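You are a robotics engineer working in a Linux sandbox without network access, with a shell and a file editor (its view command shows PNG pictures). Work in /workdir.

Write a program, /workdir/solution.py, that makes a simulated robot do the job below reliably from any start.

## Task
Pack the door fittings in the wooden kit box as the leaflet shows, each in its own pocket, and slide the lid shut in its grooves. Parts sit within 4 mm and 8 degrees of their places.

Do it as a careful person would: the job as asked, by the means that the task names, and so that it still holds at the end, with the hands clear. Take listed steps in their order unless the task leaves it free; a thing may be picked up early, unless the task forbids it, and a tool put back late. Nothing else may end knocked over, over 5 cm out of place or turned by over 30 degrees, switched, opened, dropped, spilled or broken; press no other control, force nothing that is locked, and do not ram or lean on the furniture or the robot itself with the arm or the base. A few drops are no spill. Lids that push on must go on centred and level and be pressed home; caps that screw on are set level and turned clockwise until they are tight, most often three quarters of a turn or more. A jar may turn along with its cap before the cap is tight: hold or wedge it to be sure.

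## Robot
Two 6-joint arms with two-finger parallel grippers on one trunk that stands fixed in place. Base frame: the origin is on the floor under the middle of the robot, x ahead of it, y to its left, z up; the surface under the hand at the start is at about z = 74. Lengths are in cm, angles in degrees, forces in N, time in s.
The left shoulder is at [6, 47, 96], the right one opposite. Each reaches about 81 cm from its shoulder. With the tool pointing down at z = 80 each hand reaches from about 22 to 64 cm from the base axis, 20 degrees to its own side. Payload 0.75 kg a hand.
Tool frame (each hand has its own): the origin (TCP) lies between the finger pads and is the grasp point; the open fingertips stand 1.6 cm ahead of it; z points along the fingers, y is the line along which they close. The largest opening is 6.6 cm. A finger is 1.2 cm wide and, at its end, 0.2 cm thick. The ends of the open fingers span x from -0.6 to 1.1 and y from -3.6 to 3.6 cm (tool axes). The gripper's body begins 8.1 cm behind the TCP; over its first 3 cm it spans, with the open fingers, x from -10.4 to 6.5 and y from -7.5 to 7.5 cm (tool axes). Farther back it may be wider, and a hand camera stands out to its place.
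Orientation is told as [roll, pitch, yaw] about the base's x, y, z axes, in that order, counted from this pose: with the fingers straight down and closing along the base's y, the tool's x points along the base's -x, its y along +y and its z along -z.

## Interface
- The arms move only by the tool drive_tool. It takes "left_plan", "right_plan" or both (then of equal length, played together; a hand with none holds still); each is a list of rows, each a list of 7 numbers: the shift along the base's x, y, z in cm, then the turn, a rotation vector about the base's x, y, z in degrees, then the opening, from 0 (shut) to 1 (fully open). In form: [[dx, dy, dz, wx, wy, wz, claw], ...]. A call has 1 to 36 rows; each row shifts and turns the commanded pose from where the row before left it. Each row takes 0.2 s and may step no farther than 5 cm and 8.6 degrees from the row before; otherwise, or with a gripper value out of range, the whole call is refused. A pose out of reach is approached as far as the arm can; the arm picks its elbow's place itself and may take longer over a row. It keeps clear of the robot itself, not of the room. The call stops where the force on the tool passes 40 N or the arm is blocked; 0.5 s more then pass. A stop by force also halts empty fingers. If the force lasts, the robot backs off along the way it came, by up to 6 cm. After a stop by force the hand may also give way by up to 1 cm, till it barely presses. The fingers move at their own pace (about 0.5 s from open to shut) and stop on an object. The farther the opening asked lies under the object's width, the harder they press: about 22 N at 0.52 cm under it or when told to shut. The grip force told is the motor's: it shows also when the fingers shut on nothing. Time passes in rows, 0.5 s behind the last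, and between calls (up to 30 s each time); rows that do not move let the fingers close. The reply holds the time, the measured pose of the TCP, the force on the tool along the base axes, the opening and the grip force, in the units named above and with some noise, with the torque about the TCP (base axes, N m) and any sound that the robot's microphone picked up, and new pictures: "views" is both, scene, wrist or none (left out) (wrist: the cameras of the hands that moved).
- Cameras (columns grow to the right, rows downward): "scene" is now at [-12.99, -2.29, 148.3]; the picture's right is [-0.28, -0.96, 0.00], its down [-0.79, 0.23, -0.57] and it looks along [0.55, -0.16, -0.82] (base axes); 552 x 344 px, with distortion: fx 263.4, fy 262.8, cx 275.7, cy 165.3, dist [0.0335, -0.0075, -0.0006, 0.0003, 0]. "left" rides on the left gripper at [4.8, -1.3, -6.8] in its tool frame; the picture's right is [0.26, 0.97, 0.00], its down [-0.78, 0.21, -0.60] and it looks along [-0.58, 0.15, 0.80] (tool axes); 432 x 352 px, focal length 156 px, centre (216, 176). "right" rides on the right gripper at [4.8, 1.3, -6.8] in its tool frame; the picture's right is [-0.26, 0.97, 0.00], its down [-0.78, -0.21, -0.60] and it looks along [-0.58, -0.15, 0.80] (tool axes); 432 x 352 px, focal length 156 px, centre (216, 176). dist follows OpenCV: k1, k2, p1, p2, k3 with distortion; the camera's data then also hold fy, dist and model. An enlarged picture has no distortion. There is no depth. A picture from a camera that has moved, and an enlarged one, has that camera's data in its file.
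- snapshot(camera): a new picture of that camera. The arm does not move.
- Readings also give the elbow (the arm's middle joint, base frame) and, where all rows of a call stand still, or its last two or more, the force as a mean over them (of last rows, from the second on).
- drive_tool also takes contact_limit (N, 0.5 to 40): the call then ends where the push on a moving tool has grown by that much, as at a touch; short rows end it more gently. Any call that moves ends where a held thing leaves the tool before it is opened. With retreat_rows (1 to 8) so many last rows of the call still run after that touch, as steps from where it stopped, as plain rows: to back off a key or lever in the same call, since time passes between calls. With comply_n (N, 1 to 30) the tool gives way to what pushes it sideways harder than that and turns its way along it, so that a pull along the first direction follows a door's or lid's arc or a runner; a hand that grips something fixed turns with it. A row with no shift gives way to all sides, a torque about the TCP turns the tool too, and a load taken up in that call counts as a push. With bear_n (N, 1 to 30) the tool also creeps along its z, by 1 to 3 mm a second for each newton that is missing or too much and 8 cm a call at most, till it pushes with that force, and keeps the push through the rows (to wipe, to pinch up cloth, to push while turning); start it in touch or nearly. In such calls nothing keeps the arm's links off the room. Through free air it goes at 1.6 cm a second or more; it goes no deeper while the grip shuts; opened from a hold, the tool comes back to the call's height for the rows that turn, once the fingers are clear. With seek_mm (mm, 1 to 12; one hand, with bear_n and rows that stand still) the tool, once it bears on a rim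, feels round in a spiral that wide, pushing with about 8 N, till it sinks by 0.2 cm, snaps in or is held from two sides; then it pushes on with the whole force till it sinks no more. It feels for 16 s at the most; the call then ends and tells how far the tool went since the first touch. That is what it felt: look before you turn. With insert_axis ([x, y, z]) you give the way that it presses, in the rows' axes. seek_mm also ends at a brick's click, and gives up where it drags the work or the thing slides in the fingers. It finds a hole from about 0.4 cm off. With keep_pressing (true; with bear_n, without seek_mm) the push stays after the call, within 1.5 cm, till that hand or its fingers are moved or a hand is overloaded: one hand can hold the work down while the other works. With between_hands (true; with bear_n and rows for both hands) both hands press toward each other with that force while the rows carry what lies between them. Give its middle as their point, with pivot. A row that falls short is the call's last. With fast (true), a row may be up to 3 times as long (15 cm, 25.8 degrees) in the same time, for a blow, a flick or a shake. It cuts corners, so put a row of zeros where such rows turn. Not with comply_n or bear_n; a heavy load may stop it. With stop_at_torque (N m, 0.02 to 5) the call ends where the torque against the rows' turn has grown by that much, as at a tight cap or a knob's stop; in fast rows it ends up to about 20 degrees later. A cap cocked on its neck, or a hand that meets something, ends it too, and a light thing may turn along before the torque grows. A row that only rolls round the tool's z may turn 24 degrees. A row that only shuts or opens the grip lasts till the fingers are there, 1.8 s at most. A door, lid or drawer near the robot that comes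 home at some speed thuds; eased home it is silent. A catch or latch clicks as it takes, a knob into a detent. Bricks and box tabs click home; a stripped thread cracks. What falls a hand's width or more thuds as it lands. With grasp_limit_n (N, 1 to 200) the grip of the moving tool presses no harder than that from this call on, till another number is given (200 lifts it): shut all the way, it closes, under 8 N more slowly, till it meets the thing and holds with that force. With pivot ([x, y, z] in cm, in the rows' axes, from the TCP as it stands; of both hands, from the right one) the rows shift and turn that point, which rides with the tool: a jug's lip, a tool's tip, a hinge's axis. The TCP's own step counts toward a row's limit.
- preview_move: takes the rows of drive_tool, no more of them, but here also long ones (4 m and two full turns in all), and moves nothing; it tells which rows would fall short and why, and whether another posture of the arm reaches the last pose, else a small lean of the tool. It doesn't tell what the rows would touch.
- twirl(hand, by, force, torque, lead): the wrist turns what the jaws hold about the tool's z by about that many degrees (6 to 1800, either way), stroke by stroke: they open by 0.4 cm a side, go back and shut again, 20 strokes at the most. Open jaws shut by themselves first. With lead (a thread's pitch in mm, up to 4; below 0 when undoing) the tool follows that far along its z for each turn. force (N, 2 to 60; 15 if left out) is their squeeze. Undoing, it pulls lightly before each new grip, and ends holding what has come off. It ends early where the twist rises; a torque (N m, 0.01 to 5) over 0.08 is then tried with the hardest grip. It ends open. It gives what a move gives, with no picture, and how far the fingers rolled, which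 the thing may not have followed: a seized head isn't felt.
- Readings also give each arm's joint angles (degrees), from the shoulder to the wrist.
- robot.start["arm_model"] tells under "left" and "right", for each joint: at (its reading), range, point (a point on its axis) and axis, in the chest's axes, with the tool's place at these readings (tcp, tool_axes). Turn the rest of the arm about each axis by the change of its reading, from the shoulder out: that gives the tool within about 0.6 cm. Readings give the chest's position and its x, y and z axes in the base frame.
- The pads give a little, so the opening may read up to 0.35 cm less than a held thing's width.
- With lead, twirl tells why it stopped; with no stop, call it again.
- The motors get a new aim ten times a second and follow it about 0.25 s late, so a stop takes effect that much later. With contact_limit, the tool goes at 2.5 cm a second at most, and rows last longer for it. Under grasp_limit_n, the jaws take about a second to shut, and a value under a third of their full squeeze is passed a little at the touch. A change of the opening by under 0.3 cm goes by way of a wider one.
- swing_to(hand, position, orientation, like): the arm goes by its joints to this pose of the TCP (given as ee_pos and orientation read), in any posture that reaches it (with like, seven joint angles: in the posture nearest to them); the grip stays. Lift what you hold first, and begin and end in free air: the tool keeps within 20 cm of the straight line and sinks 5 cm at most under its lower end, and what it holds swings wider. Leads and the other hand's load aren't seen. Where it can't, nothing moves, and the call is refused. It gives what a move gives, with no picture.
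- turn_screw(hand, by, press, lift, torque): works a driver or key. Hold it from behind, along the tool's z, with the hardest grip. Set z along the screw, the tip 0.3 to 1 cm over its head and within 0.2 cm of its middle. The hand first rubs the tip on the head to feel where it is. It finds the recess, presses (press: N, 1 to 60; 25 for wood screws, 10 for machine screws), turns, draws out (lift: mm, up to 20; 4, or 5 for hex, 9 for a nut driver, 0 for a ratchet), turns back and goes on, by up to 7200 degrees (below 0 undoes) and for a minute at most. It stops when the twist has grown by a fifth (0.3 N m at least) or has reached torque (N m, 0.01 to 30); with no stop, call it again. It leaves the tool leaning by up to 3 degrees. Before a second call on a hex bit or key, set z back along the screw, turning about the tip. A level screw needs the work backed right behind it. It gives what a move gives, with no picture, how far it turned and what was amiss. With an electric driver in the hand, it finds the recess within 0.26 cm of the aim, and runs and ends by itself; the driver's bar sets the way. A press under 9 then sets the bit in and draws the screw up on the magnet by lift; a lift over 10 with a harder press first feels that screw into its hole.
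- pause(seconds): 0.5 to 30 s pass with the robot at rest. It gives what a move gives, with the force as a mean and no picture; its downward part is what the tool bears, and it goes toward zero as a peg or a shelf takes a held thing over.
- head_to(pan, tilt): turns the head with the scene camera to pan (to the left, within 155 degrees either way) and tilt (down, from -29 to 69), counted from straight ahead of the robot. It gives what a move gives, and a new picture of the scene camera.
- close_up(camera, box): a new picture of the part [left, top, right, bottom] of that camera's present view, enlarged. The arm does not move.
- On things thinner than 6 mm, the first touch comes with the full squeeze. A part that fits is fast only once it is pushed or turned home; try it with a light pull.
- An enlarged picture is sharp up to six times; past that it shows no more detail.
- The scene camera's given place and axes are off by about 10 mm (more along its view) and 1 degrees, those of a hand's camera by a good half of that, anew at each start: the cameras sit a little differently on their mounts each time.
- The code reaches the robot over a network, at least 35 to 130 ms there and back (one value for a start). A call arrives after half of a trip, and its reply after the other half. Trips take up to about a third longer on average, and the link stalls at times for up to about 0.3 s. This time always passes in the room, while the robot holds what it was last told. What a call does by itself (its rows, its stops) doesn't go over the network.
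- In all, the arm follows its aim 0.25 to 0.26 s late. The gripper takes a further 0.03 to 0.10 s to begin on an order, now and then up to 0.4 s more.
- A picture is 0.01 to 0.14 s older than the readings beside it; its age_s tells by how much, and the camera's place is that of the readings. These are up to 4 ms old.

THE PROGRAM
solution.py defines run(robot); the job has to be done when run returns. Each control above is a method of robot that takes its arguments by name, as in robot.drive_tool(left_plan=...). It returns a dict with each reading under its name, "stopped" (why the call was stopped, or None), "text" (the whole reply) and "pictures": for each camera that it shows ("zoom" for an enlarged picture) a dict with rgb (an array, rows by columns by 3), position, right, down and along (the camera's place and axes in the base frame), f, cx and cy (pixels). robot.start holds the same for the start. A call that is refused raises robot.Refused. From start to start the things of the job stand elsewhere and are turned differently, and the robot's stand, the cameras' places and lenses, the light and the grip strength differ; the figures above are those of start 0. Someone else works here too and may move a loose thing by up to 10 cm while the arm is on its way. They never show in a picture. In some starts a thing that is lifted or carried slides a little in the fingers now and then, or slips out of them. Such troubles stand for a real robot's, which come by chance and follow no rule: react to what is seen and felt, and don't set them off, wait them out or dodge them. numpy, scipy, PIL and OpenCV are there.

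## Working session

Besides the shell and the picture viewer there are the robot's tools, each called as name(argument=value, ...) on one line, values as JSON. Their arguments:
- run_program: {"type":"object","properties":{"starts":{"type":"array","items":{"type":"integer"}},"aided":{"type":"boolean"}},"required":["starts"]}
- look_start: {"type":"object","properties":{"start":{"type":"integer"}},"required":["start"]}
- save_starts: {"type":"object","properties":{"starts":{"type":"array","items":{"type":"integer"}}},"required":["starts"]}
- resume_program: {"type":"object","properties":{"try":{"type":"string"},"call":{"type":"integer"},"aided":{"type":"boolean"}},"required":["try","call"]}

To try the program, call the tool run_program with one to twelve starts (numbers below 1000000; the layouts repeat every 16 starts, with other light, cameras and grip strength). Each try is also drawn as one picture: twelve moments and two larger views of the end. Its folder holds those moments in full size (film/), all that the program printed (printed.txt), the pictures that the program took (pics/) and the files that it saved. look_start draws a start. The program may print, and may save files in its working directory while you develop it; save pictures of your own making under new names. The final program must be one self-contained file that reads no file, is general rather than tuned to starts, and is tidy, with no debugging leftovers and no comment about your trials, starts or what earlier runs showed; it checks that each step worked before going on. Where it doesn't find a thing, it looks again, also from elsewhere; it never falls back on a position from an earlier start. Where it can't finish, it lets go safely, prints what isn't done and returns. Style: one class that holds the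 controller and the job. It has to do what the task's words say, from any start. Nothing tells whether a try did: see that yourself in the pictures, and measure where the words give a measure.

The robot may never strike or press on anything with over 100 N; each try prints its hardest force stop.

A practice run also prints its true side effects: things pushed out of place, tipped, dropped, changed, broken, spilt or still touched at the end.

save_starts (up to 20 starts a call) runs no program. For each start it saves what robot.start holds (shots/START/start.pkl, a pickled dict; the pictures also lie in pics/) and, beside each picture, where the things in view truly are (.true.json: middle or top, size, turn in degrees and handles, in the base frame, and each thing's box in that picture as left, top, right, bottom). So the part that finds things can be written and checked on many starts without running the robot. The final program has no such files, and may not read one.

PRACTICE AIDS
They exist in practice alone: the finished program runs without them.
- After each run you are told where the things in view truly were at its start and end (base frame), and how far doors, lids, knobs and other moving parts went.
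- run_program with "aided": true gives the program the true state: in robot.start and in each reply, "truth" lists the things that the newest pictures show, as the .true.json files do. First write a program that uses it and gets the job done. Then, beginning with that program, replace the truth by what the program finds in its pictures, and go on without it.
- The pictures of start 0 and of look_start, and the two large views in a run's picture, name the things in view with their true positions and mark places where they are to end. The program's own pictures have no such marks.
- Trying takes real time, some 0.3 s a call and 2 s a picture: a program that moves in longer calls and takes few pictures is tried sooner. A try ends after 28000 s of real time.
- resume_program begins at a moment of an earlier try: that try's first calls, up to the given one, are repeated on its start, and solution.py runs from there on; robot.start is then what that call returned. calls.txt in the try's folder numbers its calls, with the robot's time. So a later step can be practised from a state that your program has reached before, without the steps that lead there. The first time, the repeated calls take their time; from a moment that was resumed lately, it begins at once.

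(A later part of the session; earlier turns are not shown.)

View /workdir/runs/032_start57/dbg/over49.png

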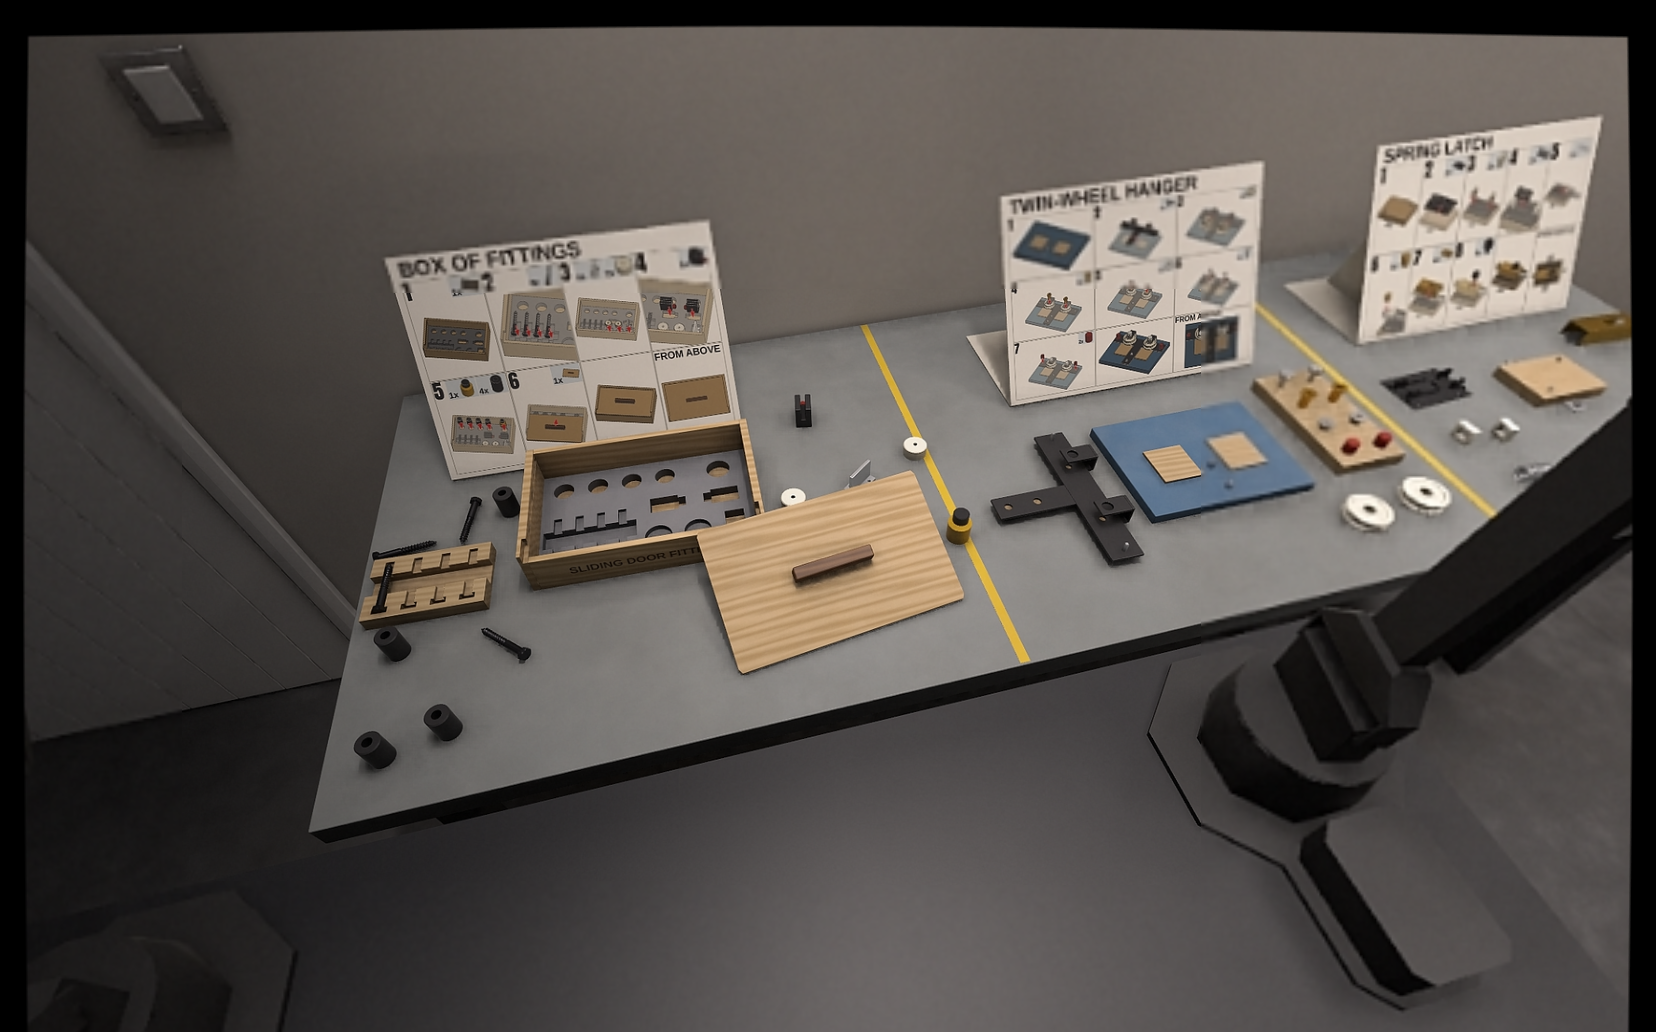

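```bash
cd /workdir && cat src/g_finding.py src/f_planning.py
```

```text
# ---------------------------------------------------------------- finding things from above

GREY, DARK, WHITE, WOOD, YELLOW, RED, BLUE = range(7)
MAIN_COLOURS = {BOX: WOOD, LID: WOOD, RACK: WOOD, WAX: YELLOW, DISC: WHITE,
                STOP: DARK, SPACER: DARK, SCREW: DARK, GUIDE: GREY}


def colour_of(red, green, blue):
    """Sorts shares of the table's red, green and blue into a few colours."""
    light, tint = (red + green + blue) / 3, np.log((red + 0.04) / (np.maximum(blue, 0) + 0.04))
    return np.select([(red > 1.7 * green + 0.03) & (tint > 0.5), tint > 0.8, tint > 0.27, light < 0.48,
                      tint < -0.2, light > 1.25], [RED, YELLOW, WOOD, DARK, BLUE, WHITE], GREY)


def blurred(values, weights, size):
    """The mean round each cell of those values whose weight is true."""
    step = max(1, int(size / 2))
    small = [cv2.GaussianBlur(cv2.resize(np.float32(part), None, fx=1 / step, fy=1 / step,
                                         interpolation=cv2.INTER_AREA), (0, 0), size / step)
             for part in (values * weights[..., None], weights)]
    overall = values[weights].mean(0) if weights.any() else values.mean((0, 1))
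    mean = (small[0] + 1e-7 * overall) / (small[1][..., None] + 1e-7)
    return cv2.resize(np.float32(mean), weights.shape[::-1], interpolation=cv2.INTER_LINEAR)


def grown(mask, cells):
    cells = int(round(cells))
    disk = cv2.getStructuringElement(cv2.MORPH_ELLIPSE, (2 * abs(cells) + 1,) * 2)
    return (cv2.dilate if cells > 0 else cv2.erode)(mask.astype(np.uint8), disk) > 0


def patches(mask, least):
    """The connected parts of a mask that have at least a number of cells."""
    labels = ndimage.label(mask)[0]
    return mask & (np.bincount(labels.ravel()) >= least)[labels]


def hull_of(mask):
    hull = cv2.convexHull(np.argwhere(mask)[:, ::-1].astype(np.int32))
    return cv2.fillConvexPoly(np.zeros(mask.shape, np.uint8), hull, 1) > 0


class TopView(Chart):
    """A picture laid on the table's plane. Its values are colours, judged against the table nearby.

    Unknown cells tell nothing about further things: they lie off the table or show a known thing.
    """
    DOUBT = 0.35

    def __init__(self, view, low, high, cell, table=None):
        super().__init__(low, high, cell, 0)
        self.view, self.origin, self.scene = view, view.pose[:3, 3], []
        self.points = np.dstack([self.spots(), np.full(self.values.shape, TABLE_Z)])
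        pixels = view.project(self.points)
        self.shown = view.inside(pixels, 1)
        self.rgb = view.sample(pixels, cv2.GaussianBlur(view.rgb, (0, 0), 0.5)) + 1
        self.table = None if table is None else table.at(self.points) > 0
        self.find_table()
        self.cards = self.find_cards()
        self.covered = np.zeros_like(self.table)
        self.unknown = ~grown(self.table & self.shown, -0.2 / cell) | self.cards

    def find_table(self):
        """Spreads out from the commonest grey, following the light, to find the bare table."""
        x, y, _ = np.moveaxis(self.points, -1, 0)
        middle, given = (np.abs(x - 48) < 18) & (np.abs(y + 7) < 36) & self.shown, self.table is not None
        shade = np.median(self.rgb[middle & (np.ptp(self.rgb, axis=2) < 0.3 * self.rgb.mean(2))], axis=0)
        for _ in range(8):
            red, green, blue = np.moveaxis(self.rgb / shade, -1, 0)
            self.values, self.light = colour_of(red, green, blue), np.log((red + green + blue) / 3)
            plain = (np.abs(np.log(red / blue)) < 0.11) & (np.abs(self.light) < 0.17) & self.shown
            yellow = (self.values == YELLOW) & (self.light > -0.25)
            self.line = grown(yellow & grown(yellow.sum(0, keepdims=True) * self.cell > 9, 2), 0.5 / self.cell)
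            core = grown(plain | self.line, -1)
            labels = ndimage.label(core)[0]
            areas = np.r_[0, np.bincount(labels[middle], minlength=2)[1:]] * self.cell ** 2
            self.bare = grown(labels == areas.argmax(), 1)
            if not given:
                self.table = self.squared(self.bare | grown(np.isin(labels, np.flatnonzero(areas > 20)), 1))
            self.plain = grown(patches(core & self.table, 8 / self.cell ** 2), 1)
            shade = blurred(self.rgb, self.plain & ~self.line, 3.5 / self.cell)

    def squared(self, mask):
        """All behind the straight part of a mask's front edge, and right of a left edge that is square to it."""
        spots, columns, votes = self.spots(), np.flatnonzero(mask.any(0))[::4], []
        front = spots[mask.argmax(0)[columns], columns]
        for yaw in np.arange(-10, 10.1, 0.2):
            depths = front @ rot((0, 0, yaw))[:2, 0]
            support = np.exp(-((depths[:, None] - depths) / 0.3) ** 2).sum(1)
            votes.append((support.max(), yaw, depths[support.argmax()]))
        _, yaw, edge = max(votes)
        spots = spots @ rot((0, 0, yaw))[:2, :2]
        return (spots[..., 0] >= edge - self.cell) & (spots[..., 1] <= spots[mask][:, 1].max())

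    def find_cards(self):
        """Where leaflets show: they are large and white."""
        white = grown((self.values == WHITE) & self.table, 0.3 / self.cell)
        labels, count = ndimage.label(patches(white, 55 / self.cell ** 2))
        return np.any([labels < 0] + [hull_of(labels == label + 1) for label in range(count)], axis=0)

    def likeness(self, shape, pose, margin):
        """The window of cells round a thing, where it would show in them, and in which colours."""
        corners = carry(pose, shape.corners) - self.origin
        shadow = self.origin + corners * (TABLE_Z - self.origin[2]) / np.minimum(corners[:, 2:], -1)
        rows, columns = self.cells(np.array([shadow.min(0) - margin, shadow.max(0) + margin]))
        window = np.s_[rows[0]:rows[1] + 1, columns[0]:columns[1] + 1]
        rays = unit(self.points[window] - self.origin)
        depth, look = cast([(shape, pose)], self.origin, rays.reshape(-1, 3))
        light, warmth = np.nan_to_num(look).T.reshape(2, *rays.shape[:2])
        colours = colour_of(light + warmth / 2, light, light - warmth / 2)
        return window, np.isfinite(depth).reshape(light.shape), colours

    def explain(self, shape, pose, open_topped=False, margin=1.0):
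        """Takes note of a known thing. Others may still show on top of an open one."""
        window, shown, colours = self.likeness(shape, pose, margin)
        explained = grown(shown, 0.35 / self.cell)
        self.covered[window] |= explained
        if open_topped:
            alike = [grown(shown & (colours == colour), 0.35 / self.cell) & (self.values[window] == colour)
                     for colour in np.unique(colours[shown])]
            explained &= np.any(alike + [~grown(shown, -0.2 / self.cell)], axis=0)
        self.unknown[window] |= explained
        self.scene.append((shape, pose))

    def evidence(self, kind):
        """For each colour that a thing may have, how far each cell speaks for it."""
        def signs(sure, akin):
            return np.float32(np.select([self.unknown, sure, akin], [self.DOUBT, 1.0, 0.1], -0.6))

        seen = self.values
        pale = np.isin(seen, (GREY, WHITE, BLUE))
        if kind.shape.shiny:
            odd = signs(pale & (np.abs(self.light) > 0.1) & ~self.line, pale | self.line)
            return {GREY: odd, WHITE: odd}
        warm, dark = np.isin(seen, (WOOD, YELLOW, RED)), seen == DARK
        size = (1.4 if kind is SCREW else 3.0) / self.cell
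        broad = grown(grown(grown((self.light < -0.5) & ~warm & ~self.covered & self.table, 1), -size), size + 1)
        return {GREY: signs(pale & ~self.bare, pale), WHITE: signs(seen == WHITE, pale & (self.light > 0.1)),
                DARK: signs(dark & ~broad, (self.light < np.where(seen == WOOD, -0.8, -0.4)) & ~broad),
                WOOD: signs(seen == WOOD, warm | dark),
                YELLOW: signs(seen == RED if kind is STOP else warm & ~self.bare, warm | dark)}

    def match(self, kind, pose, layers, reach):
        """Slides a thing's likeness about a pose. Returns how well it matches at best, and where."""
        window, shown, colours = self.likeness(kind.shape, pose, 0.8)
        if shown.sum() < 10:
            return -1.0, pose
        pad = int(reach / self.cell)
        cells = np.ix_(*(np.clip(np.arange(part.start - pad, part.stop + pad), 0, size - 1)
                         for part, size in zip(window, self.values.shape)))

        def slid(layer, mask):
            return cv2.matchTemplate(np.float32(layer), np.float32(mask), cv2.TM_CCORR)

        ring = grown(shown, 0.7 / self.cell) & ~grown(shown, 0.3 / self.cell)
        scores = -0.7 * slid(layers[MAIN_COLOURS[kind]][cells] == 1, ring / max(ring.sum(), 1))
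        for colour in layers.keys() & set(colours[shown]):
            scores += slid(layers[colour][cells], (shown & (colours == colour)) / shown.sum())
        best = np.unravel_index(scores.argmax(), scores.shape)
        return scores[best], shifted(pose, (*(self.cell * (np.array(best) - pad)), 0))

    def seeds(self, kind, layers):
        """The middles of the patches that have a small thing's main colour. A large one is sought all over."""
        if not kind.small:
            return [(x, y, TABLE_Z) for x, y in ((50, -25), (50, 20), (35, -72))[:3 if kind is LID else 2]]
        size = 0.4 * kind.radius / self.cell
        soft = cv2.GaussianBlur(np.float32(layers[MAIN_COLOURS[kind]] == 1), (0, 0), size)
        peaks = (soft == ndimage.maximum_filter(soft, int(3 * size))) & (soft > (0.09 if kind is SCREW else 0.25))
        labels, count = ndimage.label(peaks)
        seeds = [self.points[part][0, 0] for part in ndimage.find_objects(labels, count)]
        return [seed for seed in seeds if seed[1] > self.low[1] + 10]

    def likely_poses(self, kind, seed, layers, rest):
        """The few poses near a seed in which a thing matches better than when it is turned a little."""
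        place = self.origin + (seed - self.origin) * (1 - rest[2, 3] / (self.origin[2] - TABLE_Z))
        reach = 0.7 * kind.radius + 0.5 if kind.small else 25
        trials = [self.match(kind, flat(*place[:2], TABLE_Z, yaw) @ rest, layers, reach)
                  for yaw in kind.yaws(rest, 15)]
        scores = np.array([score for score, _ in trials])
        peaks = np.flatnonzero((scores == ndimage.maximum_filter(scores, 3, mode='wrap'))
                               & (scores > max(scores.max() - 0.2, 0.25)))
        return [max((self.match(kind, nudged(trials[peak][1], (0, 0, 0, 0, 0, turn)), layers, 0.2 * kind.radius)
                     for turn in (0, -7, -3.5, 3.5, 7)), key=lambda trial: trial[0])
                for peak in peaks[np.argsort(-scores[peaks])][:4]]

    def supported(self, kind, pose):
        """A pose found on the table, slid along the line of sight till it lies in view on the known things."""
        bases = [(shape, place) for shape, place in self.scene if kind.small and shape in (BOX.shape, RACK.shape)]
        ray = (self.origin - pose[:3, 3]) / (self.origin[2] - pose[2, 3])
        for rise in (0, 0.6, 2.0):
            points = carry(shifted(pose, rise * ray), np.vstack([k * kind.shape.corners[::3] for k in (0.3, 0.7)]))
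            tops = np.max([0 * points[:, 0]] + [piece.tops(place, points[:, :2]) for shape, place in bases
                                                for piece in shape.pieces], 0)
            hidden = cast(bases, self.origin, unit(points - self.origin))[0] < norm(points - self.origin)
            if np.percentile(tops, 75) < TABLE_Z + rise + 0.2 and hidden.mean() < 0.75:
                return shifted(pose, ray * (1.5 if kind is SCREW and rise == 2.0 else rise))
        return None

    def fitted(self, kind, pose):
        """The pose corrected by the edges in the picture, and the share of these that was found."""
        turn = 0.01 if len(kind.yaws(pose, 15)) == 1 else 5
        sizes = (0.25, 0.25, 0.01, 0.01, 0.01, turn) if kind.small else (0.6, 0.6, 0.01, 0.01, 0.01, 2)
        near = [(shape, place) for shape, place in self.scene if norm(place[:3, 3] - pose[:3, 3]) < 26]
        fit = Fit([self.view.around(carry(pose, kind.shape.corners))], kind.shape, pose,
                  spread_about(frame(pose[:3, 3]), pose, sizes), near)
        return fit.pose, fit.share

    def hides(self, thing):
        window, shown, _ = self.likeness(thing.kind.shape, thing.pose, 0.2)
        return shown.sum() < 10 or self.unknown[window][shown].mean() > (0.45 if thing.kind.small else 0.8)

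    def confirms(self, thing):
        """Whether a thing still lies where it was."""
        score, pose = self.match(thing.kind, thing.pose, self.evidence(thing.kind), 0.7)
        pose, share = self.fitted(thing.kind, pose)
        step = gap(pose, thing.pose)
        return score + 0.6 * share > 0.75 and share > 0.4 and norm(step[:2]) < 0.8 and abs(step[5]) < 8

    def candidates(self, kind, seed, layers, any_way_up):
        """The merits and poses of the ways in which a thing may lie near a seed."""
        poses = [(score - 0.05 * (rest is not kind.rests[0]), self.supported(kind, pose))
                 for rest in kind.rests[:None if any_way_up else 1]
                 for score, pose in self.likely_poses(kind, np.array(seed), layers, rest)]
        fits = [(score, *self.fitted(kind, pose)) for score, pose in poses if pose is not None]
        return [(score + share, pose) for score, pose, share in fits if share > 0.4]

    def find(self, wanted, doubt, any_way_up=False):
        """Things of the kinds in a list, the clearest first. doubt tells how unlikely a kind is at a place."""
        wanted, found, trials = list(wanted), [], {}
        while wanted:
            offers = []
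            for kind in dict.fromkeys(wanted):
                layers = self.evidence(kind)
                for seed in map(tuple, self.seeds(kind, layers)):
                    if (kind, seed) not in trials:
                        trials[kind, seed] = self.candidates(kind, seed, layers, any_way_up)
                    offers += [(merit - doubt(kind, pose[:3, 3]), kind, pose) for merit, pose in trials[kind, seed]]
            merit, kind, pose = max(offers, key=lambda offer: offer[0], default=(0, None, None))
            if merit < 1.2:
                break
            wanted.remove(kind)
            found.append(Thing(kind, pose))
            self.explain(kind.shape, pose, kind is RACK)
            trials = {(other, seed): trial for (other, seed), trial in trials.items()
                      if norm(seed - pose[:3, 3]) > 1.5 * (kind.radius + other.radius)}
        return found

    def heights(self):
        """A guess at the heights of what has not been explained: low things, and leaflets at the back."""
        odd = self.table & ~grown(self.covered, 0.6 / self.cell)
        low = grown(grown(odd & ((self.values != GREY) & ~self.line | ~self.shown), -1), 1)
        labels = ndimage.label(grown(grown(low & self.shown | self.cards, 2.5 / self.cell), -2.5 / self.cell))[0]
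        tall = np.any([self.cards] + [hull_of(labels == label) for label in set(labels[-1]) - {0}], axis=0)
        tall &= self.points[..., 0] > 62
        return np.select([tall & odd | tall & (self.points[..., 0] > 76), low], [25, 4], 0) + TABLE_Z


# ---------------------------------------------------------------- planning

class Chart:
    """Values on a grid of the table; rows run along x and columns along y."""

    def __init__(self, low, high, cell, value):
        self.low, self.cell = np.array(low, float), cell
        self.values = np.full(np.ceil((np.array(high) - self.low) / cell).astype(int), value, np.float32)

    def cells(self, points):
        cells = ((np.asarray(points)[..., :2] - self.low) / self.cell).astype(int)
        return tuple(np.clip(cells[..., k], 0, self.values.shape[k] - 1) for k in (0, 1))

    def at(self, points):
        return self.values[self.cells(points)]

    def with_values(self, values):
        chart = Chart(self.low, self.low, self.cell, 0)
        chart.values = values
        return chart

    def spots(self):
        return self.low + self.cell * (np.moveaxis(np.indices(self.values.shape), 0, -1) + 0.5)


class Ground(Chart):
    """The heights of all that stands round a place, to tell how much room a hand would have."""
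    MARGINS = np.array([0.1, 0.25, 0.45, 0.7, 1.1])

    def __init__(self, things, clutter, middle, half=20.0, cell=0.1):
        super().__init__(middle[:2] - half, middle[:2] + half, cell, 0)
        spots = self.spots()
        self.values[:] = clutter.at(spots)
        for thing in things:
            for piece in thing.kind.shape.pieces:
                rows, columns = self.cells(carry(thing.pose, piece.corners))
                part = np.s_[rows.min():rows.max() + 1, columns.min():columns.max() + 1]
                tops = piece.tops(thing.pose, spots[part].reshape(-1, 2))
                self.values[part] = np.maximum(self.values[part], tops.reshape(spots[part].shape[:2]))
        self.grown = [cv2.dilate(self.values, cv2.getStructuringElement(cv2.MORPH_ELLIPSE, (size, size)))
                      for size in 2 * np.round(self.MARGINS / cell).astype(int) + 1]

    def room(self, tools, openings):
        """The margin that the hand keeps at each of many poses; zero where it would hit something."""
        rooms = np.zeros(len(tools))
        for first in range(0, len(tools), 400):
            some = np.s_[first:first + 400]
            points = hand_at(openings[some]) @ tools[some, :3, :3].transpose(0, 2, 1) + tools[some, None, :3, 3]
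            cells = self.cells(points)
            for margin, heights in zip(self.MARGINS, self.grown):
                rooms[some][(points[..., 2] > heights[cells] - 0.2).all(1)] = margin
        return rooms

    def lift(self, points):
        """How far points must rise to clear everything below and beside them."""
        return (self.grown[-1][self.cells(points)] - points[:, 2]).max()


class Site:
    """Places where a thing may be, and what each grip would cost there with each arm.

    poses holds one row for each place, of poses that all count as the same.
    A grip costs more where it is like one of the shunned poses of the tool.
    """

    def __init__(self, arms, poses, grips, widths, ground, fussy=1.0, shunned=()):
        tools = poses[:, :, None] @ grips
        tilt = np.degrees(np.arccos(np.clip(-tools[..., 2, 2], -1, 1)))
        roll = np.degrees(np.arcsin(np.minimum(np.abs(tools[..., 2, 1]), 1)))
        usable = (tilt < 62) & (roll < 38)
        strains = np.full((len(arms),) + usable.shape, np.inf)
        strains[:, usable] = [arm.strain(tools[usable]) for arm in arms]
        usable &= strains.min(0) < 1
        rooms = np.zeros(usable.shape)
        rooms[usable] = ground.room(tools[usable], np.broadcast_to(widths, usable.shape)[usable] + SLACK)
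        turns = np.array([turned_by(tools, arm.pose) for arm in arms])
        costs = (4 * strains ** 2 + 20 * np.maximum(strains - 0.8, 0) + 0.4 * (1 - np.cos(np.radians(turns)))
                 + fussy * (tilt / 25) ** 2 + (roll / 18) ** 2 + 0.6 / np.maximum(rooms, 0.01) - 0.5)
        for tool in shunned:
            costs += 5 * ((norm(tools[..., :3, 3] - tool[:3, 3]) < 3) & (turned_by(tools, tool) < 25))
        costs[(strains >= 1) | (rooms == 0)] = np.inf
        self.poses, self.widths, self.rooms = poses, widths, rooms
        self.choices, self.costs = costs.argmin(2), costs.min(2)

    def pose(self, arm, place, grip):
        return self.poses[place, self.choices[arm, place, grip]]

    def room(self, arm, place, grip):
        return self.rooms[place, self.choices[arm, place, grip], grip]


class Move:
    """The first leg of the cheapest way from a start to an end, by way of stages where a thing is gripped anew."""
    REGRIP = 7.0

    def __init__(self, arms, kind, start, end, stages=()):
        sites = [end] + list(stages)
        costs = np.concatenate([site.costs for site in sites], 1)
        places = [(site, place) for site in sites for place in range(len(site.poses))]
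        staged = np.array([site is not end for site, _ in places])
        onward = np.where(staged, np.inf, 0.0)
        for _ in range(4 if stages else 0):
            by_grip = (costs + onward[:, None]).min(1, keepdims=True) + kind.costs
            onward = np.where(staged, (costs + by_grip).min((0, 2)) + self.REGRIP, 0.0)
        total = start.costs + kind.costs + costs + onward[:, None]
        arm, place, grip = np.unravel_index(total.argmin(), total.shape)
        site, place = places[place]
        self.cost, self.arm, self.final = total.min(), arms[arm], site is end
        self.grip, self.width = kind.grips[grip], kind.widths[grip]
        self.start, self.goal = start.pose(arm, 0, grip), site.pose(arm, place, grip)
        spare = start.room(arm, 0, grip) * (0.4 if abs((self.start @ self.grip)[2, 1]) > 0.1 else 1.0)
        self.opening = min(start.widths[grip] + SLACK + spare, 6.6)
```

```bash
cd /workdir && sed -n 1,231p src/d_vision.py
```

```text
# ---------------------------------------------------------------- pictures

def told_pose(picture):
    left, _, right = np.linalg.svd(np.array([picture[k] for k in ('right', 'down', 'along')], float).T)
    return frame(picture['position'], left @ right)


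class View:
    """A picture and its camera, whose pose has the picture's right, down and along as axes."""

    def __init__(self, picture, pose=None):
        self.picture, self.pose = picture, told_pose(picture) if pose is None else pose
        self.focal = np.array([picture['f'], picture.get('fy', picture['f'])], float)
        self.centre = np.array([picture['cx'], picture['cy']], float)
        self.dist = picture.get('dist')
        self.rgb = np.asarray(picture['rgb'], np.float32)
        self.size = np.array(self.rgb.shape[1::-1])
        red, _, blue = self.rgb.transpose(2, 0, 1)
        light = self.rgb.mean(2)
        grey = (light > np.percentile(light, 40)) & (np.abs(red - blue) < 0.3 * light)
        balance = np.median(red[grey] / blue[grey]) if grey.sum() > 500 else 1.08
        self.channels = np.dstack([light, red - balance * blue]).astype(np.float32)

    def around(self, points, margin=25):
        """The part of the view that shows some points."""
        pixels, part = self.project(points), copy.copy(self)
        low = np.clip(pixels.min(0) - margin, 0, self.size - 8).astype(int)
        high = np.clip(pixels.max(0) + margin, low + 8, self.size).astype(int)
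        part.rgb, part.channels = (image[low[1]:high[1], low[0]:high[0]] for image in (self.rgb, self.channels))
        part.centre, part.size = self.centre - low, high - low
        return part

    def project(self, points):
        local = carry(inv(self.pose), points)
        xy = local[..., :2] / np.maximum(local[..., 2:], 0.05)
        if self.dist is not None:
            square = np.minimum((xy ** 2).sum(-1, keepdims=True), 4)
            xy = xy * (1 + self.dist[0] * square + self.dist[1] * square ** 2)
        return xy * self.focal + self.centre

    def rays(self, pixels):
        xy = seen = (np.asarray(pixels, float) - self.centre) / self.focal
        for _ in range(0 if self.dist is None else 4):
            square = (xy ** 2).sum(-1, keepdims=True)
            xy = seen / (1 + self.dist[0] * square + self.dist[1] * square ** 2)
        return unit(np.concatenate([xy, np.ones_like(xy[..., :1])], -1) @ self.pose[:3, :3].T)

    def on_plane(self, pixels, z):
        rays = self.rays(pixels)
        return self.pose[:3, 3] + rays * ((z - self.pose[2, 3]) / np.minimum(rays[..., 2:], -0.01))

    def inside(self, pixels, margin=0.0):
        return ((pixels > margin) & (pixels < self.size - margin)).all(-1)

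    def sample(self, pixels, image=None):
        image = self.channels if image is None else image
        places = (np.asarray(pixels) - 0.5).astype(np.float32)
        return cv2.remap(image, places[..., 0], places[..., 1], cv2.INTER_LINEAR, borderMode=cv2.BORDER_REPLICATE)

    def redrawn(self, focal, size):
        """The picture as a centred lens without distortion would show it. What it does not cover is zero."""
        lenses = [np.array([[fx, 0, cx - 0.5], [0, fy, cy - 0.5], [0, 0, 1]])
                  for fx, fy, cx, cy in ((*self.focal, *self.centre), (focal, focal, *size / 2))]
        dist = np.zeros(5) if self.dist is None else np.array(self.dist, float)
        maps = cv2.initUndistortRectifyMap(lenses[0], dist, None, lenses[1], size.tolist(), cv2.CV_32FC1)
        return cv2.remap(self.rgb + 0.01, *maps, cv2.INTER_LINEAR)

    def slopes(self, blur):
        """Changes of both channels to the right and downward, against the brightness nearby."""
        soft = cv2.GaussianBlur(self.channels, (0, 0), blur)
        size = 2 * int(1.5 * blur + 1) + 1
        scale = (cv2.dilate(soft[..., 0], np.ones((size, size))) + 6)[..., None] / (2.5 * blur + 1)
        return np.dstack([np.gradient(soft, axis=1) / scale, np.gradient(soft, axis=0) / scale])


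class Outline:
    """The edge points of a shape that should show in a view, and the contrast across each."""

    def __init__(self, view, shape, pose, others, most=900):
        self.view, self.shiny = view, shape.shiny
        origin = view.pose[:3, 3]
        points, ways = carry(pose, shape.points), shape.ways @ pose[:3, :3].T
        pixels = view.project(points)
        along = view.project(points + 0.01 * ways) - pixels
        ahead = (points - origin) @ view.pose[:3, 2]
        keep = np.flatnonzero(view.inside(pixels, 3) & (ahead > 1.5)
                              & (norm(along) * ahead > 0.003 * view.focal[0]))
        pixels, across = pixels[keep], unit(along[keep]) @ np.array([[0, 1], [-1, 0]])
        probe = np.maximum(1.4, 0.06 * view.focal[0] / ahead[keep, None]) * across
        rays = view.rays(np.vstack([pixels + k * probe for k in (-1, 1, 0, -0.35, 0.35)]))
        depth, look = cast([(shape, pose)] + list(others), origin, rays)
        before, after, _, just_before, just_after = look.reshape(5, -1, 2)
        scale = np.maximum(before[:, :1], after[:, :1]) + 0.08
        contrast, sharp = (after - before) / scale, (just_after - just_before) / scale
        shown = depth.reshape(5, -1)[2] > norm(points[keep] - origin) - 0.12
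        with np.errstate(invalid='ignore'):
            plain = (norm(contrast) > 0.24) & (norm(after - before) > 0.2)
            good = np.flatnonzero(shown & plain & (norm(sharp - contrast) < 0.5 * norm(contrast)))
        if len(good) > most:
            good = good[np.linspace(0, len(good) - 1, most).astype(int)]
        self.index = keep[good]
        self.points, self.across, self.contrast = shape.points[self.index], across[good], contrast[good]

    def motion(self, pose):
        """The pixels of the points, and how they move with each of the six parts of a nudge."""
        pixels = self.view.project(carry(pose, self.points))
        moved = [self.view.project(carry(nudged(pose, 0.01 * step), self.points)) for step in np.eye(6)]
        return pixels, (np.stack(moved, -1) - pixels[..., None]) / 0.01

    def agreement(self, change):
        """How well changes of the two channels, one row for each point, match the contrast expected."""
        if self.shiny:
            return np.abs(change[..., 0]) / 0.25
        way = unit(self.contrast)[:, None]
        along = (change * way).sum(-1)
        aside = np.abs(change[..., 0] * way[..., 1] - change[..., 1] * way[..., 0])
        return (along - 0.4 * aside) / np.minimum(norm(self.contrast), 0.6)[:, None]

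    def scores(self, pose, steps, slopes):
        """How well each of many nudges of the pose lays the points on edges of the picture."""
        pixels, motion = self.motion(pose)
        seen = self.view.sample(pixels[:, None] + (motion @ steps.T).transpose(0, 2, 1), slopes)
        change = seen[..., :2] * self.across[:, None, :1] + seen[..., 2:] * self.across[:, None, 1:]
        return np.clip(self.agreement(change), -0.2, 0.7).sum(0)

    def search(self, pixels, reach):
        """For each point, the way across to the best edge within reach pixels, and its strength."""
        offsets = np.arange(-2 * np.ceil(reach) - 3, 2 * np.ceil(reach) + 4) / 2
        line = pixels[:, None] + offsets[:, None] * self.across[:, None]
        side = 0.8 * self.across[:, None, ::-1] * [1, -1]
        profile = (self.view.sample(line) + self.view.sample(line + side) + self.view.sample(line - side)) / 3
        change = (profile[:, 4:] - profile[:, :-4]) / (profile[..., 0].max(1) + 6)[:, None, None]
        match = self.agreement(change)
        if self.shiny:
            match -= 1.5 * np.median(match)
        before, middle, after = match[:, :-2], match[:, 1:-1], match[:, 2:]
        offsets = offsets[3:-3]
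        merit = np.sqrt(np.clip(middle, 0, 1)) * np.exp(-0.6 * (offsets / reach) ** 2)
        merit[(middle < before) | (middle < after)] = 0
        each, best = np.arange(len(pixels)), merit.argmax(1)
        before, middle, after = before[each, best], middle[each, best], after[each, best]
        fine = np.clip(0.25 * (after - before) / np.maximum(2 * middle - before - after, 1e-6), -0.25, 0.25)
        return offsets[best] + fine, np.where(merit[each, best] > 0, np.clip(middle, 0, 1), 0)


class Fit:
    """The pose of a shape that best lays its edges on those in the views.

    spread holds the standard deviations of the guess, as a nudge, or a matrix whose columns are
    independent nudges. Afterwards share is the part of the expected edge points that were found,
    and information the inverse covariance that the pictures alone give.
    """

    def __init__(self, views, shape, guess, spread, others=(), start=None, sweep=True):
        self.views, self.shape, self.others, self.guess = views, shape, others, guess
        self.spread = np.diag(spread) if np.ndim(spread) == 1 else spread
        self.pose = guess if start is None else start
        self.share, self.found, self.information = 0.0, 0, np.zeros((6, 6))
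        if sweep:
            self.sweep()
        self.refine()

    def outlines(self, most):
        outlines = [Outline(view, self.shape, self.pose, self.others, most) for view in self.views]
        return [outline for outline in outlines if len(outline.points) > 3]

    def sweep(self):
        """Draws poses about the guess, in rounds that narrow, and keeps the best."""
        random = np.random.default_rng(0)
        centres, width = np.zeros((1, 6)), 1.2
        outlines = self.outlines(220)
        if not outlines:
            return
        motions = [outline.motion(self.pose)[1] @ self.spread for outline in outlines]
        travel = [np.sqrt((motion ** 2).sum((1, 2)).mean()) for motion in motions]
        stiffness = sum(np.einsum('nij,nik->jk', m, m) / len(m) / t ** 2 for m, t in zip(motions, travel))
        strengths, ways = np.linalg.eigh(stiffness / len(motions))
        for _ in range(7):
            sizes = np.minimum(width / np.sqrt(np.maximum(strengths / strengths[-1], 1e-6)), 1.1)
            draws = centres[np.arange(1200) % len(centres)] + (random.normal(size=(1200, 6)) * sizes) @ ways.T
            draws[:len(centres)] = centres
            blurs = [np.clip(0.25 * width * t, 1.0, 6.0) for t in travel]
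            merit = sum(o.scores(self.pose, draws @ self.spread.T, o.view.slopes(blur))
                        for o, blur in zip(outlines, blurs))
            merit -= 0.002 * sum(len(o.points) for o in outlines) * (draws ** 2).sum(1)
            centres = draws[np.argsort(-merit)[:10]]
            if width * max(travel) < 2.5:
                break
            width *= 0.45
        self.pose = nudged(self.pose, self.spread @ centres[0])

    def refine(self):
        prior = np.linalg.inv(self.spread @ self.spread.T + 1e-10 * np.eye(6))
        for round_, reach in enumerate((6, 4, 4, 3, 3, 2, 2)):
            if round_ % 3 == 0:
                outlines = self.outlines(900)
            if not outlines:
                self.share, self.found = 0.0, 0
                return
            rows, offsets, strengths = [], [], []
            for outline in outlines:
                pixels, motion = outline.motion(self.pose)
                offset, strength = outline.search(pixels, reach)
                rows.append(np.einsum('ni,nij->nj', outline.across, motion))
                offsets.append(offset)
                strengths.append(strength)
            rows, offsets, strengths = np.vstack(rows), np.concatenate(offsets), np.concatenate(strengths)
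            trust = np.clip((strengths - 0.12) / 0.3, 0, 1)
            step = np.zeros(6)
            for _ in range(4):
                miss = offsets - rows @ step
                weights = trust / (1 + (miss / (0.3 * reach)) ** 2) ** 2
                self.information = (rows.T * weights) @ rows
                step = np.linalg.solve(self.information + prior,
                                       (rows.T * weights) @ offsets + prior @ gap(self.guess, self.pose))
            self.pose = nudged(self.pose, step)
        found = (np.abs(miss) < 1.2) & (strengths > 0.2)
        self.found, self.share = int(found.sum()), found.mean()

    def redness(self, piece):
        """Above zero if the views are red where a piece of the shape should show, and below zero if they are not."""
        points, total = carry(self.pose, 0.6 * piece.corners + 0.4 * piece.middle), 0.0
        for view in self.views:
            origin, pixels = view.pose[:3, 3], view.project(points)
            _, look = cast([(self.shape, self.pose)] + list(self.others), origin, unit(points - origin))
            red, green, blue = view.sample(pixels[None], view.rgb)[0].T
            shown = view.inside(pixels) & (look[:, 1] > look[:, 0])
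            total += np.mean(shown * ((red + blue - 2 * green) / (red + green + blue + 10) - 0.1))
        return total
```

```bash
cd /workdir && cat src/c_things.py; cat exp/e7.py; cat tools/ck.py
```

```text
BOX_TOP, LEDGE, FOAM_TOP, FLOOR = 6.86, 5.57, 2.0, 0.67
LID_HOME = 17.9
SPACER_SPOTS = [(-11.2 + 4.6 * i, 5.5) for i in range(4)]
DISC_SPOTS = [(1.2, -5.3), (6.3, -5.3)]
SCREW_SPOTS = [-11.8 + 2.8 * i for i in range(4)]
RACK_SPOTS = [-5.14 + 3.43 * i for i in range(4)]
PINCH = np.array([0.35, 0.0, 1.35])
SLACK = 0.6


def box_shape():
    """The box about the middle of its base: x along it, y towards its back wall."""
    pockets = [(circle(x, y, 1.36), FLOOR) for x, y in SPACER_SPOTS]
    pockets += [(circle(x, y, 1.76), 1.26) for x, y in DISC_SPOTS]
    pockets += [(circle(10.0, 5.3, 1.61), FLOOR), (rectangle(10.04, 12.56, -7.46, -2.94), FLOOR),
                (rectangle(-13.6, -1.63, -4.58, -1.83), 0.88)]
    stop = np.array([[-1.86, -1.26], [1.86, -1.26], [1.86, -0.78], [2.88, -0.78],
                     [2.88, 0.78], [1.86, 0.78], [1.86, 1.26], [-1.86, 1.26]])
    pockets += [(stop + [2.2, 0.2], FLOOR), (stop * [-1, 1] + [10.4, 0.2], FLOOR)]
    for x in SCREW_SPOTS:
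        pockets += [(rectangle(x - 0.515, x + 0.515, -1.83, 0.38), 1.54),
                    (rectangle(x - 0.515, x + 0.515, -6.74, -4.58), 1.54),
                    (rectangle(x - 0.88, x + 0.88, -7.54, -6.74), 1.1)]
    walls = [block(-14, 14, 8.5, 9.4, 0, BOX_TOP), block(-14, 14, -9.4, -8.5, 0, LEDGE)]
    for side in (1, -1):
        walls += [block(14 * side, 15 * side, -9.4, 9.4, 0, LEDGE),
                  block(14.55 * side, 15 * side, -9.4, 9.4, LEDGE, BOX_TOP),
                  block(14 * side, 14.55 * side, -6.6, 9.4, LEDGE, BOX_TOP)]
    return Shape([Solid(wall, 'wood') for wall in walls] + [Foam(14, 8.5, FOAM_TOP, FLOOR, pockets)], 0.3)


def lid_shape():
    corner = np.array([[14.45, 8.42], [13.97, 8.9]])
    board = np.vstack([corner, corner[::-1] * [-1, 1], -corner, -corner[::-1] * [-1, 1]])
    return Shape([Solid(prism(board, 0, 0.6), 'wood'), Solid(block(-4.9, 4.9, -0.8, 0.8, 0.6, 2.4), 'walnut')], 0.3)


def rack_shape():
    """The screw rest: two bars with a slot for each screw, its head towards -y."""
    blocks = [(-7.3, 7.3, -4.85, 4.8, 0, 0.6), (-7.3, 7.3, -4.85, -4.05, 0.6, 2), (-7.3, 7.3, -4.05, -3.25, 0.6, 1.1),
              (-7.3, 7.3, -3.25, -1.2, 0.6, 1.54), (-7.3, 7.3, 1.8, 3.87, 0.6, 1.54), (-7.3, 7.3, 3.87, 4.8, 0.6, 2)]
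    for half, y0, y1, floor in ((0.88, -4.05, -3.25, 1.1), (0.515, -3.25, -1.2, 1.54), (0.515, 1.8, 3.87, 1.54)):
        ribs = np.r_[-7.3, np.add.outer(RACK_SPOTS, (-half, half)).ravel(), 7.3].reshape(-1, 2)
        blocks += [(x0, x1, y0, y1, floor, 2) for x0, x1 in ribs]
    return Shape([Solid(block(*sizes), 'wood') for sizes in blocks], 0.25)


def screw_shape():
    pieces = [turned([(-3.8, 0.82), (-3.22, 0.82)], 6), turned([(-3.22, 0.445), (-0.5, 0.445)], 12, 15),
              turned([(-0.5, 0.4), (3.08, 0.4), (3.8, 0.03)], 12, 15)]
    return Shape([Solid(piece[:, [0, 2, 1]], 'black') for piece in pieces], 0.15)


def guide_shape():
    fin = np.vstack([block(-0.29, 0.29, -2.16, 2.16, -1.3, 1.6), block(-0.19, 0.19, -2.06, 2.06, -1.3, 1.7)])
    pieces = [Solid(block(-1.2, 1.2, -2.2, 2.2, -1.7, -1.3), 'metal'), Solid(fin, 'metal')]
    holes = [Solid(prism(circle(0.78 * side, 1.2 * side, 0.225, 16), -1.7, -1.295), 'hole') for side in (1, -1)]
    return Shape(pieces + holes, 0.15, shiny=True)


def disc_shape():
    return Shape([Solid(turned([(-0.9, 1.6), (-0.78, 1.705), (0.78, 1.705), (0.9, 1.61)], 32), 'white'),
                  Solid(turned([(-0.905, 0.296), (0.905, 0.296)], 12), 'black')], 0.15)


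def stop_shape():
    body = [bevelled(-2.3, 1.29, y0, y1, -1.8, top, 0.065)
            for y0, y1, top in ((-1.2, 1.2, -0.18), (-1.2, -0.37, 1.8), (0.37, 1.2, 1.8))]
    bumper = turned([(1.29, 0.705), (2.0, 0.705), (2.3, 0.51)], 16)[:, [2, 0, 1]] - 0.9 * UP
    return Shape([Solid(piece, 'black') for piece in body] + [Solid(bumper, 'red')], 0.15)


def wax_shape():
    return Shape([Solid(turned([(-2.3, 1.4), (-2.14, 1.55), (0.5, 1.55), (1.0, 1.05)], 32), 'yellow'),
                  Solid(turned([(1.0, 1.052), (2.21, 1.052), (2.3, 0.96)], 24), 'black')], 0.15)


def spacer_shape():
    return Shape([Solid(turned([(-1.9, 1.19), (-1.79, 1.303), (1.79, 1.303), (1.9, 1.19)], 24), 'black'),
                  Solid(turned([(-1.905, 0.548), (1.905, 0.548)], 16), 'hole')], 0.15)


def finger_section(z):
    """The corners of a finger's cut at a place along the tool; y counts outward from the gap."""
    x0, x1, outer = (np.interp(z, (-8, -5, -2, 1.49), values) for values in (
        (-3.0, -2.54, -1.43, -0.14), (2.7, 2.14, 1.51, 0.84), (3.0, 2.96, 1.76, 0.18)))
    return np.c_[rectangle(x0, x1, 0.104 * (1.5 - z), outer), np.full(4, z)]


def fingers_shape(opening):
    ring = circle(1.43, -5.14, 1.4, 12)
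    knuckle = np.vstack([np.c_[ring[:, 0], np.full(12, y), ring[:, 1]] for y in (0.6, 2.7)] + [finger_section(-8)])
    blades = [np.vstack([finger_section(z) for z in ends]) for ends in ((1.49, -2), (-2, -5))]

    def pair(corners, look):
        return [Solid((corners + [0, opening / 2, 0]) * [1, side, 1], look) for side in (1, -1)]

    return Shape(pair(blades[0], 'finger') + pair(blades[1], 'finger'), 0.12, bare=pair(knuckle, 'unknown'))


def hand_points():
    """Points on the shut hand's lower skin, and the way that each goes for a centimetre of opening."""
    cuts = [finger_section(z) for z in (1.49, 1.0, 0.4, -0.3, -1.1, -2, -3, -4, -5, -6.4)]
    finger = np.vstack(cuts + [(cut[2:3] + cut[3:]) / 2 for cut in cuts])
    body = []
    for x0, x1, half, z in ((-3.8, 3.8, 8.0, -7.5), (4.0, 7.0, 2.8, -6.2), (-10.9, -4.5, 2.8, -7.5),
                            (-10.9, 4.5, 2.8, -12.5), (-3.8, 3.8, 8.0, -11.5)):
        rim = np.c_[rectangle(x0, x1, -half, half), np.full(4, z)]
        body += [rim, dotted(zip(rim, np.roll(rim, 1, 0)), 1.0 if z > -10 else 3.0)[0]]
    points = np.vstack([finger, finger * [1, -1, 1]] + body)
    ways = np.zeros_like(points)
    ways[:2 * len(finger), 1] = np.repeat([0.5, -0.5], len(finger))
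    return points, ways


HAND_POINTS, HAND_WAYS = hand_points()
HAND_BULK = Shape([Solid(block(*sizes), 'unknown') for sizes in (
    (-4, 4, -8, 8, -13, -7), (-11.5, 7.5, -3.5, 3.5, -14, -5), (-4.5, 4.5, -4.5, 4.5, -24, -13))], 9.0)
FOREARM_BULK = Shape([Solid(block(-32, 3, -4, 4, -4, 4), 'unknown')], 9.0)
PLATFORM_EDGE, PLATFORM_TOP = 17.2, 83.5
PLATFORM = Shape([Solid(block(-10, PLATFORM_EDGE + 2.1, -61.5, 61.5, 77.3, PLATFORM_TOP), 'unknown')], 9.0)


def hand_at(openings):
    return HAND_POINTS + np.multiply.outer(openings, HAND_WAYS)


class Kind:
    """A sort of thing: its shape, how it may be gripped, how it can lie, and the turns that leave it as it was.

    A pinch is a point, the line along which the fingers close there, the width, and a cost.
    The first rest is the usual one.
    """

    def __init__(self, name, shape, pinches=(), rests=((0, 0, 0),), turns=((0, 0, 0),), axis=None):
        self.name, self.shape, self.axis = name, shape, axis
        self.turns = np.array([frame(axes=rot(turn)) for turn in turns])
        if axis == 2:
            self.turns = np.array([flat(0, 0, 0, yaw) @ turn for turn in self.turns for yaw in range(0, 360, 15)])
        self.rests = [frame(-UP * (shape.corners @ rot(rest)[2]).min(), rot(rest)) for rest in rests]
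        self.radius = norm(shape.corners[:, :2]).max()
        self.small = self.radius < 5
        grips = [(self.grip(point, line * side, swing), width, cost)
                 for point, line, width, cost in pinches for side in ((1,) if axis == 2 else (1, -1))
                 for swing in (range(-180, 180, 10) if len(rests) > 1 else range(-60, 61, 10))]
        if axis == 1:
            grips = [(shifted(grip, -grip[:3, 2] * sunk), width, cost + 4 * sunk) for grip, width, cost in grips
                     if (sunk := self.sunk(grip, width)) < 0.5]
        grips = [grip for grip in grips if not self.fouls(*grip[:2])]
        self.grips, self.widths, self.costs = (np.array([grip[k] for grip in grips]) for k in range(3))

    @staticmethod
    def grip(point, line, swing):
        """The tool's pose in the thing's frame when it pinches a point."""
        along = rot(line * swing) @ unit(line * line[2] - UP)
        axes = np.c_[np.cross(line, along), line, along]
        return frame(point - axes @ PINCH, axes)

    def sunk(self, grip, width):
        """How far a grip must draw back for the fingertips just to touch the table."""
        tool = self.rests[0] @ grip
        return max((carry(tool, hand_at(width + SLACK))[:, 2].min() + 0.17) / tool[2, 2], 0)

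    def fouls(self, grip, width):
        points = carry(grip, hand_at(width + 0.2))
        return any(piece.holds(points, 0.03).any() for piece in self.shape.pieces if isinstance(piece, Solid))

    def yaws(self, pose, step):
        """The turns about the upright, a step apart, that make the thing look different from its present pose."""
        if self.axis == 2:
            return range(0, 1 if abs(pose[2, 2]) > 0.98 else 180 if len(self.turns) > 24 else 360, step)
        return range(0, 360 // len(self.turns) if pose[2, 2] > 0.98 else 360, step)

    def levelled(self, pose):
        """The same pose, spun about the thing's own round axis till its x lies level."""
        if self.axis is None or abs(pose[2, self.axis]) > 0.98:
            return pose
        axis = pose[:3, self.axis]
        x = unit(np.cross(axis, UP))
        return frame(pose[:3, 3], np.c_[x, axis, np.cross(x, axis)] if self.axis == 1 else
                     np.c_[x, np.cross(axis, x), axis])


X, Y = np.eye(3)[:2]
HALF_TURN = ((0, 0, 0), (0, 0, 180))
FLIP = ((0, 0, 0), (180, 0, 0))
ON_SIDE = ((0, 0, 0), (90, 0, 0))
BOX = Kind('box', box_shape(), [((x, y, z - 1.5), Y, 0.9, abs(x)) for x in (-1.5, 0, 1.5)
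                                for y, z in ((-8.95, LEDGE), (8.95, BOX_TOP))])
LID = Kind('lid', lid_shape(), [((0, 0, 1.2), Y, 1.6, 0)], turns=HALF_TURN)
RACK = Kind('screw rest', rack_shape())
SCREW = Kind('coach screw', screw_shape(), axis=1, rests=((-2.2, 0, 0),), pinches=[
    (rot((0, roll, 0)) @ (0, y, -0.25), rot((0, roll, 0)) @ X, 0.85, 0.8 * abs(y - 0.4))
    for y in (-2.1, -1.2, -0.3, 0.4, 1.3, 2.2) for roll in (-35, -28, -20, -10, 0, 10, 20, 28, 35)])
GUIDE = Kind('floor guide', guide_shape(), turns=HALF_TURN, rests=((0, 0, 0), (0, 107, 0)),
             pinches=[((0, 0, 0.5), X, 0.5, 0), ((0, 0, 1.0), X, 0.5, 0.5), ((0, 0, 0.6), Y, 4.4, 2.0)])
DISC = Kind('anti-jump disc', disc_shape(), [((0, 0, 0.3), X, 3.4, 0)], ON_SIDE, FLIP, axis=2)
STOP = Kind('track stop', stop_shape(), rests=((0, 0, 0), (90, 0, 0), (-90, 0, 0), (0, -90, 0), (180, 0, 0)),
            pinches=[((-0.5, 0, 0.2), Y, 2.4, 0), ((-0.5, 0.75, 0.8), X, 3.6, 2.0), ((-0.5, -0.75, 0.8), X, 3.6, 2.0)])
WAX = Kind('wax pot', wax_shape(), [((0, 0, -0.2), X, 3.1, 0), ((0, 0, 1.55), X, 2.14, 1.0)],
           ON_SIDE + ((180, 0, 0),), axis=2)
SPACER = Kind('wall spacer', spacer_shape(), [((0, 0, 0.2), X, 2.6, 0), ((0, 0, 0.9), X, 2.6, 0.5)],
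              ON_SIDE, FLIP, axis=2)

# The seats of the parts in the box, in the order of the leaflet.
SEATS = ([(SCREW, flat(x, -3.64, 2.0, 0)) for x in SCREW_SPOTS]
         + [(GUIDE, flat(11.3, -5.2, 2.35, 0))] + [(DISC, flat(x, y, 2.13, 0)) for x, y in DISC_SPOTS]
         + [(STOP, flat(2.7, 0.2, 2.45, 0)), (STOP, flat(9.9, 0.2, 2.45, 180))]
         + [(WAX, flat(10.0, 5.3, 2.95, 0))] + [(SPACER, flat(x, y, 2.55, 0)) for x, y in SPACER_SPOTS])
LARGE, SMALL = (LID, BOX, RACK), (WAX, DISC, STOP, SPACER, SCREW, GUIDE)


class Thing:
    """A thing on the table. What is packed has a seat, its pose in the box. Snags are mishaps in the hand."""

    def __init__(self, kind, pose):
        self.kind, self.pose, self.seat, self.snags = kind, pose, None, 0

    @property
    def place(self):
        return self.pose[:3, 3]

    @property
    def corners(self):
        return carry(self.pose, self.kind.shape.corners)
_pack=KitPacker.pack
def pack(s,kind,seat):
    if not s.missed and not any(a.load for a in s.arms): checkpoint(s,'pack')
    return _pack(s,kind,seat)
KitPacker.pack=pack
_cl=KitPacker.close_lid
def close_lid(s):
    if not s.missed and not any(a.load for a in s.arms): checkpoint(s,'lid')
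    return _cl(s)
KitPacker.close_lid=close_lid
_mr=KitPacker.make_room
def make_room(s):
    if s.stand is None and not s.missed and not any(a.load for a in s.arms): report(s); checkpoint(s,'room')
    return _mr(s)
KitPacker.make_room=make_room
class Loud(list):
    def append(s,x):
        if not isinstance(sys.exc_info()[1],_T): say('Error',traceback.format_exc()[-700:])
        super().append(x)
def main(R):
    k=blank(R)
    if CFG.get('ck'):
        k.stand=k.stuck=None
        stage=resume(k)[0]; k.upset=False; k.mishaps=[]
        k.calibrate=lambda:None
        if stage!='room': 
            k.stand=k.box.pose if k.stand is None else k.stand
            first=[1]; mr=k.make_room
            k.make_room=lambda:first.pop() if first else mr()
    k.mishaps=Loud()
    if k.work(): say('DONE')
    else: k.give_up(); say('GAVE UP')
_ins=KitPacker.insert; SPOILT=set()
def insert(s,arm,seat,goal):
    i=round((seat[0,3]+11.8)/2.8)
    if not (CFG.get('spoil') and arm.load.kind is SCREW and i in (0,2,3) and i not in SPOILT): return _ins(s,arm,seat,goal)
    SPOILT.add(i); say('SPOIL',i)
    s.travel(arm,s.aloft(arm,goal@inv(arm.held)),look=True); tool,lift=s.aim_at(arm,seat,1.0)
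    off=s.box.pose[:3,1]*(.3 if i==2 else -.35); s.hover(arm,shifted(tool,off),1.06); tool,lift=s.aim_at(arm,seat)
    s.rub_in=lambda arm:None; s.sink(arm,shifted(tool,off),.71,lift); del s.rub_in
KitPacker.insert=insert
__name__='x'
exec(open('/workdir/tools/fitv.py').read())
import io
class Loud(list): pass
class UP_(pickle.Unpickler):
    def persistent_load(s,p): return KINDS[p[1]] if p[0]=='k' else globals()[p[1]]
def loadck(f):
    d,e=UP_(open(f,'rb')).load(); k=KitPacker.__new__(KitPacker); k.refuted=[]; k.border=-np.inf; k.__dict__.update(d); return k
def topimg(f,x0=12,x1=85,y0=-105,y1=50,c=.125,z=74):
    p,pose=pickle.load(open(f[:-4]+'.pkl','rb')); p['rgb']=cv2.imread(f)[:,:,::-1]; v=View(p,pose)
    X_,Y_=np.meshgrid(np.arange(x1,x0,-c),np.arange(y1,y0,-c),indexing='ij'); P=np.dstack([X_,Y_,0*X_+z])
    return (255*(v.sample(v.project(P),v.rgb)[:,:,::-1]/255)**.7).astype(np.uint8),P
if __name__=='x' and len(sys.argv)>1:
    k=loadck('runs/014_start6/dbg/ck30.pkl'); O=sorted(glob.glob('runs/014_start6/dbg/over*.png'),key=lambda f:int(f.split('over')[1][:-4]))
    a,P=topimg(O[1]); b,_=topimg(O[2]); m=k.clutter.at(P)>75; a=a.copy()
    cv2.drawContours(a,cv2.findContours(m.astype(np.uint8),cv2.RETR_LIST,cv2.CHAIN_APPROX_NONE)[0],-1,(0,0,255),1)
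    cv2.drawContours(a,cv2.findContours((k.table.at(P)>0).astype(np.uint8),cv2.RETR_LIST,cv2.CHAIN_APPROX_NONE)[0],-1,(0,255,0),1)
    mont([a,b],1)
```

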